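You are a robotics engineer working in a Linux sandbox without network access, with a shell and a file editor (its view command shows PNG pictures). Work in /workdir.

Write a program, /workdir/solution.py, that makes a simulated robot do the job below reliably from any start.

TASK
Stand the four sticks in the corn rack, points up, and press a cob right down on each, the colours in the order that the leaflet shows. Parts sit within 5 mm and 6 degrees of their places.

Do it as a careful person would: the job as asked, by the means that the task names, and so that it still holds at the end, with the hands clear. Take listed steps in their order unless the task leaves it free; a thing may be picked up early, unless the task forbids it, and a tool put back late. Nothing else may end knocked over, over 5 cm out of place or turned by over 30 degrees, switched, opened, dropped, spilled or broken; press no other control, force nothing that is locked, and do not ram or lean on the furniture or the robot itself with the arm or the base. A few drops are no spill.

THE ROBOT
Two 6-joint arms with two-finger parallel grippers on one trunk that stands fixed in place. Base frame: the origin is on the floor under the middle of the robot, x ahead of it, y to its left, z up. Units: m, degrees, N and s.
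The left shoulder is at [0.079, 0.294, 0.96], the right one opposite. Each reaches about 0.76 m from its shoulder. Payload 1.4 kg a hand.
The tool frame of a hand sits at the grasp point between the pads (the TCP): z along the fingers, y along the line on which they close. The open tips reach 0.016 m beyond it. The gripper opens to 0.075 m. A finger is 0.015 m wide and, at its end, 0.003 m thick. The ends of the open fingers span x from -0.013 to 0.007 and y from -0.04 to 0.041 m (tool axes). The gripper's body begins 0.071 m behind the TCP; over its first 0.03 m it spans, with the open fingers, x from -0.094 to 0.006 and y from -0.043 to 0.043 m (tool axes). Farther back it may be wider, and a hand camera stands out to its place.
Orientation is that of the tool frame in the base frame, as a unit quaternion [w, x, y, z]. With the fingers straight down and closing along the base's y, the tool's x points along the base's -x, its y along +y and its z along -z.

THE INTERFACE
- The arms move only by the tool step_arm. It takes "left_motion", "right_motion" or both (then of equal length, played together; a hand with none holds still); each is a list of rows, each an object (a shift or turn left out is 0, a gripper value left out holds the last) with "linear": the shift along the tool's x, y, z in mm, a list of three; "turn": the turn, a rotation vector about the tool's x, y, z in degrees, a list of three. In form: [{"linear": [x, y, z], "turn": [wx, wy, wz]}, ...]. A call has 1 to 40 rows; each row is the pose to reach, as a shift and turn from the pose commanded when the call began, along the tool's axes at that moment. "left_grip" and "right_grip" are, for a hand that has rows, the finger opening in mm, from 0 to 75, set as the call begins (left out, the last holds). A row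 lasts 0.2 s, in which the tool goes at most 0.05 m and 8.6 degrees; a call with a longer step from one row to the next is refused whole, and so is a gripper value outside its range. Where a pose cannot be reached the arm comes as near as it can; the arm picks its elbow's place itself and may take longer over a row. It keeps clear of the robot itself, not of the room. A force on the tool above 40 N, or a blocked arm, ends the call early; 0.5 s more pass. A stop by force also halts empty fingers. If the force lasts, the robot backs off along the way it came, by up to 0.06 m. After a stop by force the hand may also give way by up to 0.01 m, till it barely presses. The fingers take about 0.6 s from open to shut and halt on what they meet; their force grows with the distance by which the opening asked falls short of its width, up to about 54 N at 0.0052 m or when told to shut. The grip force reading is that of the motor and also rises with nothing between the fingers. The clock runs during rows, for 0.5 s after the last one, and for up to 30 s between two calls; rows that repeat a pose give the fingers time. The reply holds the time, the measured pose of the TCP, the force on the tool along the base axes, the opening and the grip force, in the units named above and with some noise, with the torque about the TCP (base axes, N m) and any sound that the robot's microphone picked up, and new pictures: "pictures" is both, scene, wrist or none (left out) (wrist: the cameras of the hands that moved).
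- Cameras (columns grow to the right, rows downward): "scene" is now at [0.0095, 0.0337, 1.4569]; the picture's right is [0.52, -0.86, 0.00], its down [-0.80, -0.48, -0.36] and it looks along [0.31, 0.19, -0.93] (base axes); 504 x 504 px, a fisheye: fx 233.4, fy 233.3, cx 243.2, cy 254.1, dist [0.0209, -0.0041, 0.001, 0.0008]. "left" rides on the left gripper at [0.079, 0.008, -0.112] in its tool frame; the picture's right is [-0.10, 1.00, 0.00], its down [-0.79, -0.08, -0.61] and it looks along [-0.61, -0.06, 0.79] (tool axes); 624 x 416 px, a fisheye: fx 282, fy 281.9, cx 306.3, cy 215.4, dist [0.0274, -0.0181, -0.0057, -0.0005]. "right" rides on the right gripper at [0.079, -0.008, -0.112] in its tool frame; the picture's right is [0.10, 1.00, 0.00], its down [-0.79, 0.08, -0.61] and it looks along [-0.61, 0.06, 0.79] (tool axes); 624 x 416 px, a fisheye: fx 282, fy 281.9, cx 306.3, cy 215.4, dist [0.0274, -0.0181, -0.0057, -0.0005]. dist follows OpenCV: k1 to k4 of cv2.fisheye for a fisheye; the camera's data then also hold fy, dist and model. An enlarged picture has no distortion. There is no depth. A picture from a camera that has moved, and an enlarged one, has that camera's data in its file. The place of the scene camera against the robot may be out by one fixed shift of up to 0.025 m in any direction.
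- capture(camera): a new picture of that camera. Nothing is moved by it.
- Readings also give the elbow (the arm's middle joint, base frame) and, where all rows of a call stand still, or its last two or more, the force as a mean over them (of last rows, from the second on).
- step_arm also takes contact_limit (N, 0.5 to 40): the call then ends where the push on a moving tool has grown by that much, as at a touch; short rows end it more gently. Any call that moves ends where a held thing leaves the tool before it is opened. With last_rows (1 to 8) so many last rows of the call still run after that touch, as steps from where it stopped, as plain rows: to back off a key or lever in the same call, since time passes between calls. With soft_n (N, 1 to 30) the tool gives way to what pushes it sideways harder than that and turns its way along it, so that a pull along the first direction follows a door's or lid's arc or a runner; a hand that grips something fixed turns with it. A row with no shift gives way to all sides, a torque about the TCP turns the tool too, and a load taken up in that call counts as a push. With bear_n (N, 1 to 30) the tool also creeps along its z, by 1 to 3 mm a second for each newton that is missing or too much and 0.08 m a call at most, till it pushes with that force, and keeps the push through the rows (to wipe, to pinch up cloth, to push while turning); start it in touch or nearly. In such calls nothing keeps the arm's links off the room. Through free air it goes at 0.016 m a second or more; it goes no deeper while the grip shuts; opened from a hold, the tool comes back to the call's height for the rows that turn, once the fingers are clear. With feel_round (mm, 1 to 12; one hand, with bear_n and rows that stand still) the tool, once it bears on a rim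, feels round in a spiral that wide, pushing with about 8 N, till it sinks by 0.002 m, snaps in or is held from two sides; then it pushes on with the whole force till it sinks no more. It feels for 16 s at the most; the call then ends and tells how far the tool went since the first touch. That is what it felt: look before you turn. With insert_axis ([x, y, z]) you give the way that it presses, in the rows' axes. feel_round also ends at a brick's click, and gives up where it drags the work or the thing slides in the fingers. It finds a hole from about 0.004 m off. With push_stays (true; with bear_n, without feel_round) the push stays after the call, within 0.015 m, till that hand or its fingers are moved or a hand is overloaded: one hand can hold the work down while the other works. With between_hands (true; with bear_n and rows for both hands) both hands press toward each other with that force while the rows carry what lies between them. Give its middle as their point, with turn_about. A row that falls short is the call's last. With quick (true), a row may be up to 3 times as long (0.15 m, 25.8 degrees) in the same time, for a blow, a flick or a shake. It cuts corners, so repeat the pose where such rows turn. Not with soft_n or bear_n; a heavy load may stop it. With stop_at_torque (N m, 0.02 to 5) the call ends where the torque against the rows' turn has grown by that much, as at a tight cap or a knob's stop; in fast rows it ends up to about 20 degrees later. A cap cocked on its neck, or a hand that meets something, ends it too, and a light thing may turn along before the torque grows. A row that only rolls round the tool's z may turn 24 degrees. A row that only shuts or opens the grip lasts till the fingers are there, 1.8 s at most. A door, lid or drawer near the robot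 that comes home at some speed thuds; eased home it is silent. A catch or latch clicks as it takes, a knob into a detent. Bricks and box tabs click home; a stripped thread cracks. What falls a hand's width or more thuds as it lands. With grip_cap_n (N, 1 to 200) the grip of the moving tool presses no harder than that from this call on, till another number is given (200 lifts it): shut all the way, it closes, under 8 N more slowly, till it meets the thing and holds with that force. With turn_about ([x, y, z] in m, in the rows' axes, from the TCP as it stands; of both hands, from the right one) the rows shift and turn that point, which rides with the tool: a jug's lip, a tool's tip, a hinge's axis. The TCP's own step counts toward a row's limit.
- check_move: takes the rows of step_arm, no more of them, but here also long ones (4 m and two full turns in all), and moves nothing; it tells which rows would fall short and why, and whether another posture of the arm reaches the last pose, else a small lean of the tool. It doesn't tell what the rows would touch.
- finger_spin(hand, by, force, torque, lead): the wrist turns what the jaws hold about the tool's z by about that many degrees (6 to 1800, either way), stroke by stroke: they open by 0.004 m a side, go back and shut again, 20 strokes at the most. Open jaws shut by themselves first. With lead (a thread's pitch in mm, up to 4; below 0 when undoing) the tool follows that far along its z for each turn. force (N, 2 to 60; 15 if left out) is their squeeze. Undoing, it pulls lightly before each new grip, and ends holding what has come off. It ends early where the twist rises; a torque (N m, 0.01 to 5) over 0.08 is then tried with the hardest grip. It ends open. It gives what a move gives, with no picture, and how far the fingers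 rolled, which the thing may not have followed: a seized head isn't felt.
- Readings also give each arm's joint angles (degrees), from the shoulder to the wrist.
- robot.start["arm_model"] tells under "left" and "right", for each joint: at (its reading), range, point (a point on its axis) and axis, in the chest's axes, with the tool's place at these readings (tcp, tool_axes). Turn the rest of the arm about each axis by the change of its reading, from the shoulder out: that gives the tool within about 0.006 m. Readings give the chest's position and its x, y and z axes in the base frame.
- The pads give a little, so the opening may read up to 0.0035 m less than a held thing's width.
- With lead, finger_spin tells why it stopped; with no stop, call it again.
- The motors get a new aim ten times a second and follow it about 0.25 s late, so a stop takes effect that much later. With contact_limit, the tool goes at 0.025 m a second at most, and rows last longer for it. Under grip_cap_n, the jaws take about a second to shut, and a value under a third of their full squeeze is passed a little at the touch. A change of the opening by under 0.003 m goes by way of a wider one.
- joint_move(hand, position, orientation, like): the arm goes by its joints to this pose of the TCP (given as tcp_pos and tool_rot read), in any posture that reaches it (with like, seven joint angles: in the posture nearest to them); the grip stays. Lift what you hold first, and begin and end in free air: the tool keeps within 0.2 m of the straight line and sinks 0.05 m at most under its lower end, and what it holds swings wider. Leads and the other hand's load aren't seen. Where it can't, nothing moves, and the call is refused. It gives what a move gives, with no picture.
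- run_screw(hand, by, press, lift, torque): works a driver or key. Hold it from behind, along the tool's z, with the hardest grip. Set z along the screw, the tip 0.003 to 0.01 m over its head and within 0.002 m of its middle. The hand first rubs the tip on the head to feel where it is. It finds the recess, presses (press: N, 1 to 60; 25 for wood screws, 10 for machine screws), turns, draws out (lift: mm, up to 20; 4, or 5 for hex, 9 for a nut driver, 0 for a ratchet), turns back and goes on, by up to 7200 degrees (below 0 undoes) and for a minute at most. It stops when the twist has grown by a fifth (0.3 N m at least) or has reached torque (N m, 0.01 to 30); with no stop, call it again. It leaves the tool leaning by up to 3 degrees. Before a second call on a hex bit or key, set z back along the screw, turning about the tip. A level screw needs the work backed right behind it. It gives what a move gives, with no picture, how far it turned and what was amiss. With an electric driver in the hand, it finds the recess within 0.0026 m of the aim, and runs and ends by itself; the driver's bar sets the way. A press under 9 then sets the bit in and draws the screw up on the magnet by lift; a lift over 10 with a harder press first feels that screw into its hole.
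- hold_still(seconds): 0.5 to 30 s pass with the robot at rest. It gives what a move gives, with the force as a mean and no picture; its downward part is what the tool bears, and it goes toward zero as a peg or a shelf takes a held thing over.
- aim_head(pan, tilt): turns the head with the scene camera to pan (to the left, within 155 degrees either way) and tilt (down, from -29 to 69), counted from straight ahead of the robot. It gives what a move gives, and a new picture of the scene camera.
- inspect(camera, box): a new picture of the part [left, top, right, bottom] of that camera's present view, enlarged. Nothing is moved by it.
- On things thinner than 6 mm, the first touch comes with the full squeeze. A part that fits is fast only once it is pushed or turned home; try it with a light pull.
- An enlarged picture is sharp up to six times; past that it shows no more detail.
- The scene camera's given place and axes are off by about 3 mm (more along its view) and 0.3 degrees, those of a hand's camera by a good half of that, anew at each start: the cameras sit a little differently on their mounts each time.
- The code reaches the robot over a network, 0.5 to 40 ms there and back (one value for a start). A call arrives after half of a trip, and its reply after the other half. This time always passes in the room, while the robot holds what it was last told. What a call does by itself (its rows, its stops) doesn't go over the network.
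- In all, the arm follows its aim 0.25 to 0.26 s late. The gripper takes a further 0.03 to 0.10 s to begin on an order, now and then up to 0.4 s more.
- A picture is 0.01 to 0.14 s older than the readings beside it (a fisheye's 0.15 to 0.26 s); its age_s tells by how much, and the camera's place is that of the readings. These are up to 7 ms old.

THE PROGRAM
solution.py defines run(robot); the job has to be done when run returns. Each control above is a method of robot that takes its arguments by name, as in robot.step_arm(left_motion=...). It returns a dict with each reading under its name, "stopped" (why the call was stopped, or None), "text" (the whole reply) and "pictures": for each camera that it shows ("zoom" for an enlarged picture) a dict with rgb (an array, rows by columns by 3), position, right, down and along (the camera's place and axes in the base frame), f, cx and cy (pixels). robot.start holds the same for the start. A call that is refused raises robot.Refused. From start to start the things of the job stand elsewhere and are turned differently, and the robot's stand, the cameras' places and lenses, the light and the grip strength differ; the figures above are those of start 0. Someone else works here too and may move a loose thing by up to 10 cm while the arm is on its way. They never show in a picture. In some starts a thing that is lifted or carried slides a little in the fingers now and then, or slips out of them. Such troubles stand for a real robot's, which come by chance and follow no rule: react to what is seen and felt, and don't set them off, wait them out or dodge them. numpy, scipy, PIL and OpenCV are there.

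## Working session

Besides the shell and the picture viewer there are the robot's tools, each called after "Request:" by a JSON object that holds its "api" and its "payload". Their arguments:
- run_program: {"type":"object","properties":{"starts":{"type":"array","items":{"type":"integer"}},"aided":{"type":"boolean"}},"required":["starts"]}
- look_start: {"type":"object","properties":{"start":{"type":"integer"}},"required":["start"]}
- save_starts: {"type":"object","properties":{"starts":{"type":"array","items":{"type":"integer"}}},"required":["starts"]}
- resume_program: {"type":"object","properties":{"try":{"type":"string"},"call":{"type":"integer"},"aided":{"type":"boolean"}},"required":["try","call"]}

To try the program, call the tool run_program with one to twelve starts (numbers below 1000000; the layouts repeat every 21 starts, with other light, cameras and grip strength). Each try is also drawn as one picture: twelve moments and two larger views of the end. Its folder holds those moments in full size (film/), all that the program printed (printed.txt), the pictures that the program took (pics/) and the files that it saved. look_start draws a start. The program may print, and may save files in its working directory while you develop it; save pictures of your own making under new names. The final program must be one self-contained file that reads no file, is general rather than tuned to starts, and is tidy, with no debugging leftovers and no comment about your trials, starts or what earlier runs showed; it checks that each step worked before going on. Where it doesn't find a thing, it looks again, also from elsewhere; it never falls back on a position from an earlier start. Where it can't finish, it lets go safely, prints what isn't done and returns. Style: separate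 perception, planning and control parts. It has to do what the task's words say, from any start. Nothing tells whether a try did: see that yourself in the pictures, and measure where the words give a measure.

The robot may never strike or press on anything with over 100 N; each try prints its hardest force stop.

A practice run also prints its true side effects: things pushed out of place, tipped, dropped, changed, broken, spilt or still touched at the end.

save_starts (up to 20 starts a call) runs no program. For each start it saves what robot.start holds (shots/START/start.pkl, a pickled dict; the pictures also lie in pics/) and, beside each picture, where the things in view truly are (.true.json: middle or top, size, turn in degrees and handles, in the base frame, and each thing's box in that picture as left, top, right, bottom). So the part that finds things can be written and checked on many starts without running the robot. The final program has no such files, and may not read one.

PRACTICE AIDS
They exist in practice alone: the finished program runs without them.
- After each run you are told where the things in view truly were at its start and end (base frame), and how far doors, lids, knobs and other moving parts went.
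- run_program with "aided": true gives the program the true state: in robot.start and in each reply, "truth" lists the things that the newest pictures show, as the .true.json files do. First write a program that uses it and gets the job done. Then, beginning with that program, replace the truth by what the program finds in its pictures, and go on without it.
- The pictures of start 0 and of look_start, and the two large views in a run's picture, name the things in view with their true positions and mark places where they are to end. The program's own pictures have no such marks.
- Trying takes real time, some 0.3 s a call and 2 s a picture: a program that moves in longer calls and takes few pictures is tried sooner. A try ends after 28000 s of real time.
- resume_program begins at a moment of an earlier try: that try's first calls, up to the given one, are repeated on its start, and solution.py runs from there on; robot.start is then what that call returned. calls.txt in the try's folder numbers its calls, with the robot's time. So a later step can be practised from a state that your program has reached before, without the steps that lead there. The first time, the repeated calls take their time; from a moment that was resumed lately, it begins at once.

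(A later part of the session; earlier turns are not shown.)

```bash
cd /workdir/dev; cat parts/30* parts/40*
```

```text
# ======================================================================================
# Perception: pictures, the rack, calibration
# ======================================================================================

def camera_pose(picture):
    axes = np.array([picture["right"], picture["down"], picture["along"]], float).T
    return pose_of(picture["position"], Rotation.from_matrix(axes).as_matrix())


def fisheye_pixels(lens, local):
    """Where points, given in a fisheye camera's frame, lie in its picture."""
    off_axis = np.hypot(local[:, 0], local[:, 1])
    theta = np.arctan2(off_axis, local[:, 2])
    bent = theta * (1 + sum(k * theta ** (2 * i + 2) for i, k in enumerate(lens["dist"])))
    scale = (bent / np.maximum(off_axis, 1e-9))[:, None] * [lens["f"], lens["fy"]]
    return local[:, :2] * scale + [lens["cx"], lens["cy"]]


@dataclass(eq=False)
class Eye:
    """A camera with its pose as read, and the joint readings of the arm that carries it."""
    camera: str
    joints: np.ndarray
    read_pose: np.ndarray


class View(Eye):
    """An enlarged picture, which has no distortion, with the best known pose of its camera."""

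    def __init__(self, camera, picture, joints):
        super().__init__(camera, joints, camera_pose(picture))
        self.raw = np.asarray(picture["rgb"], np.float32)
        self.rgb = cv2.GaussianBlur(self.raw, (0, 0), 0.8)
        self.focal, self.centre = picture["f"], np.array([picture["cx"], picture["cy"]])
        self.pose = self.read_pose
        self.doubt = np.eye(6)      # covariance of the pose, in the camera's axes

    @property
    def eye(self):
        return self.pose[:3, 3]

    def project(self, points, pose=None):
        pose = self.pose if pose is None else pose
        local = (points - pose[:3, 3]) @ pose[:3, :3]
        return self.centre + self.focal * local[..., :2] / np.maximum(local[..., 2:], 1e-3)

    def rays(self, pixels):
        flat = (np.asarray(pixels, float) - self.centre) / self.focal
        return unit(np.concatenate([flat, np.ones(flat.shape[:-1] + (1,))], -1) @ self.pose[:3, :3].T)

    def on_level(self, pixels, height):
        rays = self.rays(pixels)
        return self.eye + rays * (height - self.eye[2]) / np.minimum(rays[..., 2:], -1e-3)

    def sample(self, pixels, image=None):
        """The image at these pixels; NaN outside the picture."""
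        image = self.rgb if image is None else image
        where = [pixels[..., 1], pixels[..., 0]]
        if image.ndim == 2:
            return ndimage.map_coordinates(image, where, order=1, cval=np.nan)
        return np.stack([self.sample(pixels, image[..., k]) for k in range(3)], -1)


def greenness(rgb):
    return (rgb[..., 1] - rgb[..., 0]) / (rgb.sum(-1) + 30)


def peaks(scores, places):
    """Place and height of each row's highest score, refined by a parabola; NaN at a row's end."""
    scores = np.nan_to_num(scores, nan=-1e9)
    best = scores.argmax(1)
    k = np.clip(best, 1, scores.shape[1] - 2)
    a, b, c = (scores[np.arange(len(k)), k + d] for d in (-1, 0, 1))
    place = places[k] + (places[1] - places[0]) * 0.5 * (a - c) / np.minimum(a - 2 * b + c, -1e-9)
    return np.where((best == k) & (np.minimum(a, c) > -1e8), place, np.nan), b


@dataclass
class Marks:
    """Points of a model with where a picture shows them, each known along one direction."""
    points: np.ndarray
    pixels: np.ndarray
    normals: np.ndarray
    weights: np.ndarray

    def misses(self, view, camera):
        return np.sum((view.project(self.points, camera) - self.pixels) * self.normals, -1)

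    @staticmethod
    def join(marks):
        return Marks(*(np.concatenate(column) for column in zip(*(vars(m).values() for m in marks))))


@dataclass
class RackSight:
    """The pose of a camera in the rack's frame, as one picture gives it."""
    view: View
    camera: np.ndarray
    information: np.ndarray
    marks: Marks


def rack_edges(eye):
    """Corner pairs of the rack's visible edges, and whether each lies on its outline."""
    faces = [eye[1] < -RACK_HALF[1], eye[0] > RACK_HALF[0], eye[1] > RACK_HALF[1], eye[0] < -RACK_HALF[0]]
    for i in range(4):
        j = (i + 1) % 4
        yield i, j, not faces[i]
        if faces[i]:
            yield i + 4, j + 4, True
        if faces[i] != faces[j]:
            yield j, j + 4, True


def mark_rack_edges(view, camera, reach):
    """Look for the rack's edges within so many pixels of where this camera pose puts them."""
    middle = view.project(RACK_CORNERS.mean(0), camera)
    steps = np.arange(-reach - 1, reach + 1.01, 0.5)
    marks, sought = [], 0
    for i, j, outline in rack_edges(camera[:3, 3]):
        ends = RACK_CORNERS[[i, j]]
        points = np.linspace(*ends, int(np.linalg.norm(ends[1] - ends[0]) / 0.004))[1:-1]
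        pixels = view.project(points, camera)
        normal = unit((pixels[-1] - pixels[0])[::-1] * [1, -1])
        normal = normal * np.sign(normal @ (pixels[0] - middle))
        colours = view.sample(pixels[:, None] + steps[:, None] * normal)
        green = greenness(colours)
        if reach > 4:
            offsets, strength = peaks(green[:, :-4] - green[:, 4:], steps[2:-2])
            good = outline & (strength > 0.06) & (np.nan_to_num(green).max(1) > 0.09)
        else:
            contrast = colours[:, :2].mean(1) - colours[:, -2:].mean(1)
            level = np.sum(colours * contrast[:, None], -1)
            offsets, _ = peaks(level[:, :-2] - level[:, 2:], steps[1:-1])
            beyond = green[:, 0] - green[:, -1] > 0.04 if outline else green[:, -1] > 0.08
            good = (green[:, 0] > 0.08) & beyond & (np.linalg.norm(contrast, axis=1) > 6)
        good &= np.isfinite(offsets)
        count = good.sum()
        sought += np.isfinite(green[:, len(steps) // 2]).sum()
        if count >= 3:
            error = 0.25 if j < 4 else 0.5      # pixels; the foot lies in shadow
            marks.append(Marks(points[good], pixels[good] + offsets[good, None] * normal,
                               np.tile(normal, (count, 1)), np.full(count, 1 / error / np.sqrt(count / 3))))
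    return marks, sought


def mark_rack_holes(view, camera, holes):
    """The middles of those of the given holes that the picture shows empty."""
    marks = []
    ring = heading(np.linspace(0, 2 * np.pi, 24, endpoint=False))
    for hole in RACK_HOLES[list(holes)]:
        outline = view.project(hole + 0.008 * ring, camera)
        around = view.sample(outline)
        if not np.all(greenness(around) > 0.06):
            continue
        mask = np.zeros(view.raw.shape[:2], np.uint8)
        cv2.fillConvexPoly(mask, np.round(outline).astype(np.int32), 1)
        pixels = np.argwhere(mask)[:, ::-1]
        dark = np.clip((0.85 - view.raw[mask > 0, 1] / np.median(around[:, 1])) / 0.35, 0, 1)
        if dark.sum() > max(3, 0.08 * len(dark)):
            middle = dark @ pixels / dark.sum()
            marks.append(Marks(np.tile(hole, (2, 1)), np.tile(middle, (2, 1)), np.eye(2), np.full(2, 4.0)))
    return marks


def find_hole(view, hole):
    """Marks for the dark mouth of an empty hole that should lie at a point, or None."""
    rim = view.project(hole + HOLE_RADIUS * heading(np.linspace(0, 2 * np.pi, 24))).astype(np.float32)
    if not np.isfinite(view.sample(rim)).all():
        return None
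    ground = cv2.morphologyEx(view.rgb, cv2.MORPH_CLOSE, np.ones((int(np.ptp(rim, axis=0).max()) + 4,) * 2))
    dark = (view.rgb[..., 0] < 0.6 * ground[..., 0]) & (greenness(ground) > 0.015)
    _, _, stats, middles = cv2.connectedComponentsWithStats(dark.astype(np.uint8))
    moves = slopes(lambda six: view.project(hole, view.pose @ nudge(six)), np.zeros(6))
    misses = middles - view.project(hole)
    strangeness = np.sum(misses @ np.linalg.inv(moves @ view.doubt @ moves.T) * misses, 1)
    strangeness += (np.log(stats[:, cv2.CC_STAT_AREA] / max(cv2.contourArea(rim), 1)) / 0.12) ** 2
    strangeness += (np.log(stats[:, cv2.CC_STAT_WIDTH] / (np.ptp(rim[:, 0]) + 1)) / 0.1) ** 2
    if strangeness.min() > 25:
        return None
    error = 0.3 + 0.01 * np.ptp(rim[:, 0])
    return Marks(np.tile(hole, (2, 1)), np.tile(middles[strangeness.argmin()], (2, 1)), np.eye(2), np.full(2, 1 / error))


def aim_at_rack(view, camera, reach):
    """Turn a camera pose so that the rack's outline covers as much green as it can."""
    shrink = 4
    green = cv2.resize(np.clip(greenness(view.rgb) / 0.06 - 1, -1, 1), None, fx=1 / shrink, fy=1 / shrink,
                       interpolation=cv2.INTER_AREA)
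    pad = int(reach / shrink) + 1
    shape = np.zeros(green.shape, np.float32)
    corners = view.project(RACK_CORNERS, camera)
    cv2.fillConvexPoly(shape, cv2.convexHull(np.round(corners / shrink).astype(np.int32)), 1)
    shape -= 0.5 * (cv2.dilate(shape, np.ones((7, 7))) - shape)
    score = cv2.matchTemplate(np.pad(green, pad), shape, cv2.TM_CCORR)
    shift = (np.array(cv2.minMaxLoc(score)[3]) - pad) * shrink
    before, after = (np.append((p - view.centre) / view.focal, 1) for p in (corners.mean(0), corners.mean(0) + shift))
    return camera @ pose_of(np.zeros(3), swing(after, before))


def sight_rack(view, rack, doubt, holes=range(4)):
    """Fit the rack in a view, given its rough pose and the doubt of the camera's pose against it."""
    start = inverse(rack) @ view.pose
    whiten = np.linalg.inv(np.linalg.cholesky(doubt))
    moves = slopes(lambda six: view.project(RACK_CORNERS.mean(0), start @ nudge(six)), np.zeros(6))
    reach = 3.5 * np.sqrt(np.trace(moves @ doubt @ moves.T)) + 4
    camera = aim_at_rack(view, start, reach) if reach > 25 else start
    for span in [r for r in (24, 14, 8) if r < 1.5 * reach] + [5, 3, 3]:
        marks, sought = mark_rack_edges(view, camera, span)
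        found = mark_rack_holes(view, camera, holes) if span <= 5 else []
        if len(marks) < 2:
            return None
        marks = Marks.join(marks + found)
        scale = max(span / 4, 0.7)

        def residuals(six):
            misses = marks.misses(view, start @ nudge(six))
            robust = np.sign(misses) * scale * np.sqrt(np.log1p((misses / scale) ** 2))
            return np.concatenate([robust * marks.weights * 0.7 / scale, whiten @ six])

        camera = start @ nudge(least_squares(residuals, difference(start, camera), x_scale=0.01, max_nfev=12).x)
    close = np.abs(marks.misses(view, camera)) < 1.0
    if close.sum() < max(30, 0.4 * sought) or close.mean() < 0.75:
        return None
    marks = Marks(*(column[close] for column in vars(marks).values()))
    change = slopes(lambda six: marks.misses(view, camera @ nudge(six)) * marks.weights, np.zeros(6))
    return RackSight(view, camera, change.T @ change, marks)


def spot_rack(view, table):
    """Rough pose of the rack from the largest green patch of a view, or None."""
    mask = cv2.morphologyEx((greenness(view.rgb) > 0.09).astype(np.uint8), cv2.MORPH_OPEN, np.ones((5, 5)))
    count, labels, stats, _ = cv2.connectedComponentsWithStats(mask)
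    if count < 2:
        return None
    pixels = np.argwhere(labels == 1 + stats[1:, cv2.CC_STAT_AREA].argmax())[:, ::-1]
    flat = view.on_level(pixels, table + 0.6 * RACK_HEIGHT)[:, :2]
    middle, size, tilt = cv2.minAreaRect(flat.astype(np.float32))
    if not 1.2 * RACK_HALF[0] < max(size) < 3 * RACK_HALF[0]:
        return None
    yaw = (tilt + (0 if size[0] > size[1] else 90)) * DEG
    return pose_of([*middle, table], turn(2, yaw))


def label_side(sights):
    """Positive if the label is on the rack's -y face, negative if it is on the other one."""
    vote = 0.0
    along, up = np.meshgrid(np.linspace(-0.035, 0.035, 30), np.linspace(0.014, 0.032, 8))
    for sight, side in itertools.product(sights, (-1, 1)):
        points = np.stack([along, np.full_like(up, side * RACK_HALF[1]), up], -1).reshape(-1, 3)
        facing = side * unit(sight.camera[:3, 3] - points.mean(0))[1]
        if facing < 0.2:
            continue
        green = greenness(sight.view.sample(sight.view.project(points, sight.camera))).reshape(up.shape)
        if np.isfinite(green).all() and (green > 0.05).mean() > 0.15:
            strokes = np.abs(np.diff((green > 0.05).astype(float), axis=1)).sum(1).mean()
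            vote -= side * facing * np.clip(strokes / 3 - 1, -1, 1)
    return vote


class Calibration:
    """What the readings don't tell: each joint's offset and give, and each camera's true seat."""

    PLAY = np.array([0.15, 0.05, 0.05, 0.08, 0.1, 0.1]) * DEG       # differs from move to move
    ARM_MEAN = np.r_[np.zeros(6), np.array([0, 0.04, 0.07, 0.27, 0.3, 0]) * DEG, np.zeros(6)]
    ARM_SPREAD = np.r_[np.full(6, 2.2 * DEG), np.array([0.001, 0.04, 0.04, 0.12, 0.25, 0.001]) * DEG,
                       np.full(3, 0.0015), np.full(3, 0.2 * DEG)]
    SCENE_SPREAD = np.r_[np.full(3, 0.015), np.full(3, 0.3 * DEG)]
    RACK_SPREAD = np.array([0.1, 0.1, 0.005, 0.3])
    SLOTS = {"left": slice(0, 18), "right": slice(18, 36), "scene": slice(36, 42), "rack": slice(42, 46)}

    def __init__(self):
        self.mean = np.r_[self.ARM_MEAN, self.ARM_MEAN, np.zeros(6), 0, 0, TABLE_HEIGHT_GUESS, 0]
        self.spread = np.r_[self.ARM_SPREAD, self.ARM_SPREAD, self.SCENE_SPREAD, self.RACK_SPREAD]
        self.values = self.mean.copy()
        self.covariance = np.diag(self.spread ** 2)
        self.prior, self.sights, self.cost = self.covariance, [], 0.0

    def joint_errors(self, hand, q, values=None):
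        own = (self.values if values is None else values)[self.SLOTS[hand]]
        return own[:6] + own[6:12] * gravity_torques(hand, q)

    def camera(self, view, values=None, play=0.0):
        """True pose of a view's camera."""
        own = (self.values if values is None else values)[self.SLOTS[view.camera]]
        if view.camera == "scene":
            return shifted(view.read_pose, own[:3]) @ nudge(np.r_[np.zeros(3), own[3:]])
        hand, q = view.camera, view.joints
        read, true = forward(hand, np.array([q, q + self.joint_errors(hand, q, values) + play]))
        return true @ inverse(read) @ view.read_pose @ nudge(own[12:])

    def rack(self, values=None):
        x, y, z, yaw = (self.values if values is None else values)[self.SLOTS["rack"]]
        return pose_of([x, y, z], turn(2, yaw))

    def play_doubt(self, view):
        """Covariance of a camera's pose that is left after any calibration."""
        floor = np.diag(np.r_[np.full(3, 0.0002), np.full(3, 0.02 * DEG)] ** 2)
        if view.camera == "scene":
            return floor
        pose = self.camera(view)
        moves = slopes(lambda play: difference(pose, self.camera(view, play=play)), np.zeros(6)) * self.PLAY
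        return moves @ moves.T + floor

    def against_rack(self, view, values):
        return inverse(self.rack(values)) @ self.camera(view, values)

    def doubt_against_rack(self, view):
        pose = self.against_rack(view, self.values)
        moves = slopes(lambda values: difference(pose, self.against_rack(view, values)), self.values)
        return moves @ self.covariance @ moves.T + self.play_doubt(view)

    def settle(self):
        """Keep what the sights have taught, and drop the sights themselves."""
        self.mean, self.prior, self.sights, self.cost = self.values.copy(), self.covariance.copy(), [], 0.0

    def restart_rack(self, rack):
        """Take the rack to stand near this pose, keeping all that is known of the robot."""
        slot = self.SLOTS["rack"]
        self.values[slot] = [*rack[:3, 3], np.arctan2(rack[1, 0], rack[0, 0])]
        free = [slot.start, slot.start + 1, slot.start + 3]
        self.covariance[free, :] = self.covariance[:, free] = 0
        self.covariance[free, free] = np.array([0.02, 0.02, 5 * DEG]) ** 2
        self.settle()

    def turn_rack_round(self):
        """Count the holes from the other end."""
        self.values[self.SLOTS["rack"].stop - 1] += np.pi
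        self.settle()

    def learn(self, sight):
        """Add a sight of the rack and solve again; a sight that contradicts the others is turned down."""
        doubt = np.linalg.inv(sight.information + 1e-3 * np.eye(6)) + self.play_doubt(sight.view)
        sights = self.sights + [(sight, np.linalg.inv(np.linalg.cholesky(doubt)))]
        whiten = np.linalg.inv(np.linalg.cholesky(self.prior))

        def residuals(values):
            misses = [w @ difference(s.camera, self.against_rack(s.view, values)) for s, w in sights]
            return np.concatenate(misses + [whiten @ (values - self.mean)])

        values = self.values
        for _ in range(3 if len(sights) < 4 or sight.view.camera != sights[-2][0].view.camera else 1):
            change = slopes(residuals, values)
            covariance = np.linalg.inv(change.T @ change)
            values = values - covariance @ change.T @ residuals(values)
        cost = np.sum(residuals(values) ** 2)
        if cost > self.cost + 60:
            return False
        self.sights, self.values, self.covariance, self.cost = sights, values, covariance, cost
        return True


# ======================================================================================
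# Perception: sticks and cobs
# ======================================================================================

TONE_STEP = np.array([0.08, 0.08, 0.3])     # a clear difference in the two tints and in brightness
NO_SPIN = np.array([1, 1, 1, 1, 1, 0])      # a part looks the same however it is spun


def tones(rgb, blur):
    """Two tints and the brightness, all as logarithms."""
    logs = cv2.GaussianBlur(np.log(rgb + 10), (0, 0), blur)
    return np.stack([logs[..., 0] - logs[..., 1], logs[..., 2] - logs[..., 1], logs.mean(-1)], -1)


def likeness(tone, colour):
    tint = np.array(TINTS[colour])
    return np.exp(-0.5 * np.sum(((tone[..., :2] - tint[:2]) / tint[2:]) ** 2, -1))


def edge_merit(inside, outside, colour):
    """From 0 to 1: how much these tones look like the edge of a thing of that colour."""
    contrast = np.sum(((inside - outside) / TONE_STEP) ** 2, -1)
    return likeness(inside, colour) ** 0.4 * contrast / (contrast + 2) * (1 - 0.5 * likeness(outside, colour))


def edges_merit(image, pixels, outward, colour):
    """The same for pixels of a picture of tones, with the step from each to just outside."""
    limit = np.array(image.shape[1::-1]) - 1
    sides = [np.clip(np.rint(pixels + side * outward), 0, limit).astype(int) for side in (-1, 1)]
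    return edge_merit(*(image[side[..., 1], side[..., 0]] for side in sides), colour)


def seek(merit, doubt):
    """Random search for the move of highest merit, among moves with about the given covariance."""
    root, size = np.linalg.cholesky(doubt), len(doubt)
    random = np.random.default_rng(3)
    tries = np.r_[np.zeros((1, size)), random.normal(0, 1.5, (1500, size))]
    for spread in (0.7, 0.45, 0.3, 0.2, 0.12, 0.07, 0.04, 0.0):
        merits = merit(tries @ root.T) - 0.004 * np.sum(tries ** 2, 1)
        best = tries[np.argsort(-merits)[:20]]
        jitter = random.normal(0, spread, (400, size)) * random.uniform(0.3, 1, (400, 1))
        tries = np.r_[best, np.repeat(best, 20, 0) + jitter]
    return root @ best[0], merits.max()


def outline(view, shape, camera, count=240):
    """Points of a shape's outline, as seen by a camera posed in its frame, and their outward normals."""
    ring = heading(np.linspace(0, 2 * np.pi, 48, endpoint=False))
    rings = np.concatenate([radius * ring + height * Z for height, radius in zip(shape.heights, shape.radii)])
    pixels = view.project(rings, camera)
    hull = cv2.convexHull(pixels.astype(np.float32), returnPoints=False)[:, 0]
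    hull = np.append(hull, hull[0])
    run = np.r_[0, np.cumsum(np.linalg.norm(np.diff(rings[hull], axis=0), axis=1))]
    places = np.linspace(0, run[-1], count, endpoint=False)
    points = np.stack([np.interp(places, run, column) for column in rings[hull].T], -1)
    sides = np.diff(pixels[hull], axis=0)[np.searchsorted(run, places, "right") - 1]
    normals = unit(sides[:, ::-1] * [1, -1])
    if shape is COB and camera[2, 3] < 0:       # the cut face is in view, and the colour ends at its near rim
        rim = points[:, 2] < 1e-6
        toward, down = unit(camera[:3, 3] * [1, 1, 0]), unit(np.diff(view.project(np.outer([0.01, 0], Z), camera), axis=0)[0])
        points[rim] -= 2 * np.outer(points[rim] @ toward, toward)
        normals[rim] = 2 * np.outer(normals[rim] @ down, down) - normals[rim]
    return points, normals


def pose_doubt(shift, swivel, pivot):
    """Covariance of a part's pose that may shift, and swivel about a point on its axis."""
    lever = np.eye(6)
    lever[0, 4], lever[1, 3] = -pivot, pivot
    spread = np.r_[np.broadcast_to(shift, 3), np.broadcast_to(swivel, 2), 1e-3]
    return lever @ np.diag(spread ** 2) @ lever.T


def held_doubt(seat, looseness):
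    """Covariance of the pose of a part that may have slid and swung between the pads."""
    spread = np.array([0.004, 0.002, 0.004, 1.2 * DEG, 4 * DEG, 1.2 * DEG]) * looseness ** np.array([1, 0.4, 1, 0.4, 1, 0.4])
    moves = slopes(lambda six: difference(seat, nudge(six) @ seat), np.zeros(6)) * spread
    return moves @ moves.T


@dataclass
class Guess:
    """A part to look for, the doubt of its pose, and the hand that carries it, if one does."""
    part: Part
    doubt: np.ndarray
    carrier: str = None


class Silhouette:
    """One part in one view. `visible` tells which of some points in the part's frame are not hidden."""

    END_WEIGHT = {STICK: 2.0, COB: 0.6}

    def __init__(self, view, part, visible):
        self.view, self.part, self.visible = view, part, visible
        self.scale = view.focal / np.linalg.norm(part.middle - view.eye)        # pixels for a metre
        self.inset = min(0.45 * part.shape.radius, 0.0035) * self.scale
        self.marks, self.support, self.merit = None, 0.0, 0.0

    def at_ends(self, points):
        return (points[:, 2] < 0.0012) | (points[:, 2] > self.part.shape.length - 0.009)

    def trace(self, camera, count):
        points, normals = outline(self.view, self.part.shape, camera, count)
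        pixels = self.view.project(points, camera)
        inside = np.all((pixels > 3) & (pixels < np.array(self.view.raw.shape[1::-1]) - 4), 1)
        keep = inside & self.visible(points)
        return points[keep], pixels[keep], normals[keep]

    def search(self, camera, doubt):
        """The camera's pose in the part's frame that lays the outline best on edges of the part's colour."""
        points, _, normals = self.trace(camera, 240)
        if len(points) < 25:
            return camera
        keep = self.at_ends(points) | (np.arange(len(points)) % 3 == 0)
        points, normals = points[keep], normals[keep]
        weights = np.where(self.at_ends(points), self.END_WEIGHT[self.part.shape], 1.0)
        image = tones(self.view.raw, max(0.45 * self.inset, 0.8))

        def merit(moves):
            pixels = self.view.project(apply(nudge(moves * NO_SPIN), points), camera)
            return edges_merit(image, pixels, self.inset * normals, self.part.colour) @ weights / weights.sum()

        move, self.merit = seek(merit, doubt)
        return inverse(nudge(move * NO_SPIN)) @ camera

    def mark(self, camera, reach):
        """Find the edges within so many insets of the outline."""
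        points, pixels, normals = self.trace(camera, 240)
        self.marks, self.support = None, 0.0
        if len(points) < 25:
            return
        blur = max(0.8, self.part.shape.roughness * self.scale)
        reach = max(reach * self.inset, 2.0) + blur
        steps = np.linspace(-reach, reach, 25)
        tone = self.view.sample(pixels[:, None] + steps[:, None] * normals[:, None], tones(self.view.raw, blur))
        inside, outside = tone[:, :4].mean(1), tone[:, -4:].mean(1)
        level = np.sum(tone * ((inside - outside) / TONE_STEP ** 2)[:, None], -1)
        offsets, _ = peaks(level[:, :-2] - level[:, 2:], steps[1:-1])
        merit = np.nan_to_num(edge_merit(inside, outside, self.part.colour))
        good = np.isfinite(offsets) & (merit > 0.12)
        self.support = good.mean()
        if good.sum() >= 15:
            self.error = 0.4 + self.part.shape.roughness * self.scale
            weights = np.sqrt(merit[good]) / self.error / 2
            self.marks = Marks(points[good], pixels[good] + offsets[good, None] * normals[good], normals[good], weights)

    def residuals(self, camera, swelling):
        """Robust misses of the marks; the whole outline may look swollen or shrunk by a little."""
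        misses = (self.marks.misses(self.view, camera) + swelling * 0.6 * self.error) / (1.5 * self.error)
        return np.sign(misses) * np.sqrt(np.log1p(misses ** 2)) * 1.5 * self.error * self.marks.weights

    def agreement(self, camera):
        """The share of the outline that should be seen and is."""
        if self.marks is None:
            return 0.0
        return self.support * np.mean(np.abs(self.marks.misses(self.view, camera)) < 2.5 * self.error)


class Fit:
    """Poses of some parts and of the cameras that see them, fitted together to the parts' outlines.

    `hidden(view, part, points)` tells which points in the room something else hides from a view.
    `anchors` has for some views, by their number, marks of points whose place in the room is known.
    """

    LEAST_SUPPORT = 0.4

    def __init__(self, views, guesses, hidden, anchors=None):
        self.views, self.guesses, self.anchors = views, guesses, anchors or {}
        self.roots = [np.linalg.cholesky(item.doubt) for item in guesses + views]
        self.pairs = list(itertools.product(range(len(views)), range(len(guesses))))
        self.state = np.zeros(6 * len(self.roots) + len(self.pairs))       # in standard deviations
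        self.covariance = np.eye(len(self.state))
        self.silhouettes = {}
        if self.anchors:
            self.solve()
        for v, g in self.pairs:
            view, part = views[v], guesses[g].part
            silhouette = Silhouette(view, part, lambda points, view=view, part=part:
                                    ~hidden(view, part, apply(part.pose, points)))
            start = self.camera(v, g)
            doubt = self.doubt_of(lambda state: difference(inverse(start), inverse(self.camera(v, g, state))))
            doubt += np.diag(np.r_[np.full(3, 0.0005), np.full(3, 0.003)] ** 2)
            silhouette.mark(silhouette.search(start, doubt), 1.0)
            if silhouette.marks is not None and silhouette.support > self.LEAST_SUPPORT:
                self.silhouettes[v, g] = silhouette
                self.solve(wide=True)
        for reach in (0.9, 0.7):
            for (v, g), silhouette in list(self.silhouettes.items()):
                silhouette.mark(self.camera(v, g), reach)
                if silhouette.marks is None:
                    del self.silhouettes[v, g]
            self.solve()

    def moved(self, k, state):
        return nudge(self.roots[k] @ (self.state if state is None else state)[6 * k:6 * k + 6])

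    def view_pose(self, v, state=None):
        return self.views[v].pose @ self.moved(len(self.guesses) + v, state)

    def part_pose(self, g, state=None):
        pose = self.guesses[g].part.pose @ self.moved(g, state)
        for v, view in enumerate(self.views):
            if view.camera == self.guesses[g].carrier:
                return self.view_pose(v, state) @ inverse(view.pose) @ pose
        return pose

    def camera(self, v, g, state=None):
        return inverse(self.part_pose(g, state)) @ self.view_pose(v, state)

    def as_seen(self, v, pose):
        """Where a fitted pose lies for the arm that carries a view's camera, going by that arm's readings."""
        return self.views[v].pose @ inverse(self.view_pose(v)) @ pose

    def doubt_of(self, function):
        """Covariance of some function of the fitted state."""
        moves = slopes(function, self.state)
        return moves @ self.covariance @ moves.T

    def solve(self, wide=False):
        swellings = 6 * len(self.roots)

        def residuals(state, loose=False):
            rows = [state] + [marks.misses(self.views[v], self.view_pose(v, state)) * marks.weights
                              for v, marks in self.anchors.items()]
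            for (v, g), silhouette in self.silhouettes.items():
                camera = self.camera(v, g, state)
                rows.append(silhouette.marks.misses(silhouette.view, camera) * silhouette.marks.weights if loose
                            else silhouette.residuals(camera, state[swellings + self.pairs.index((v, g))]))
            return np.concatenate(rows)

        if wide:
            self.state = least_squares(residuals, self.state, args=(True,), max_nfev=4).x
        result = least_squares(residuals, self.state, max_nfev=8)
        self.state, self.covariance = result.x, np.linalg.inv(result.jac.T @ result.jac)

    def merit(self):
        return sum(silhouette.merit for silhouette in self.silhouettes.values())

    def agreement(self, g, v=None):
        """How much of a part's outline is found in one view, or in the best one."""
        return max([silhouette.agreement(self.camera(*pair)) for pair, silhouette in self.silhouettes.items()
                    if pair[1] == g and v in (None, pair[0])], default=0.0)
```

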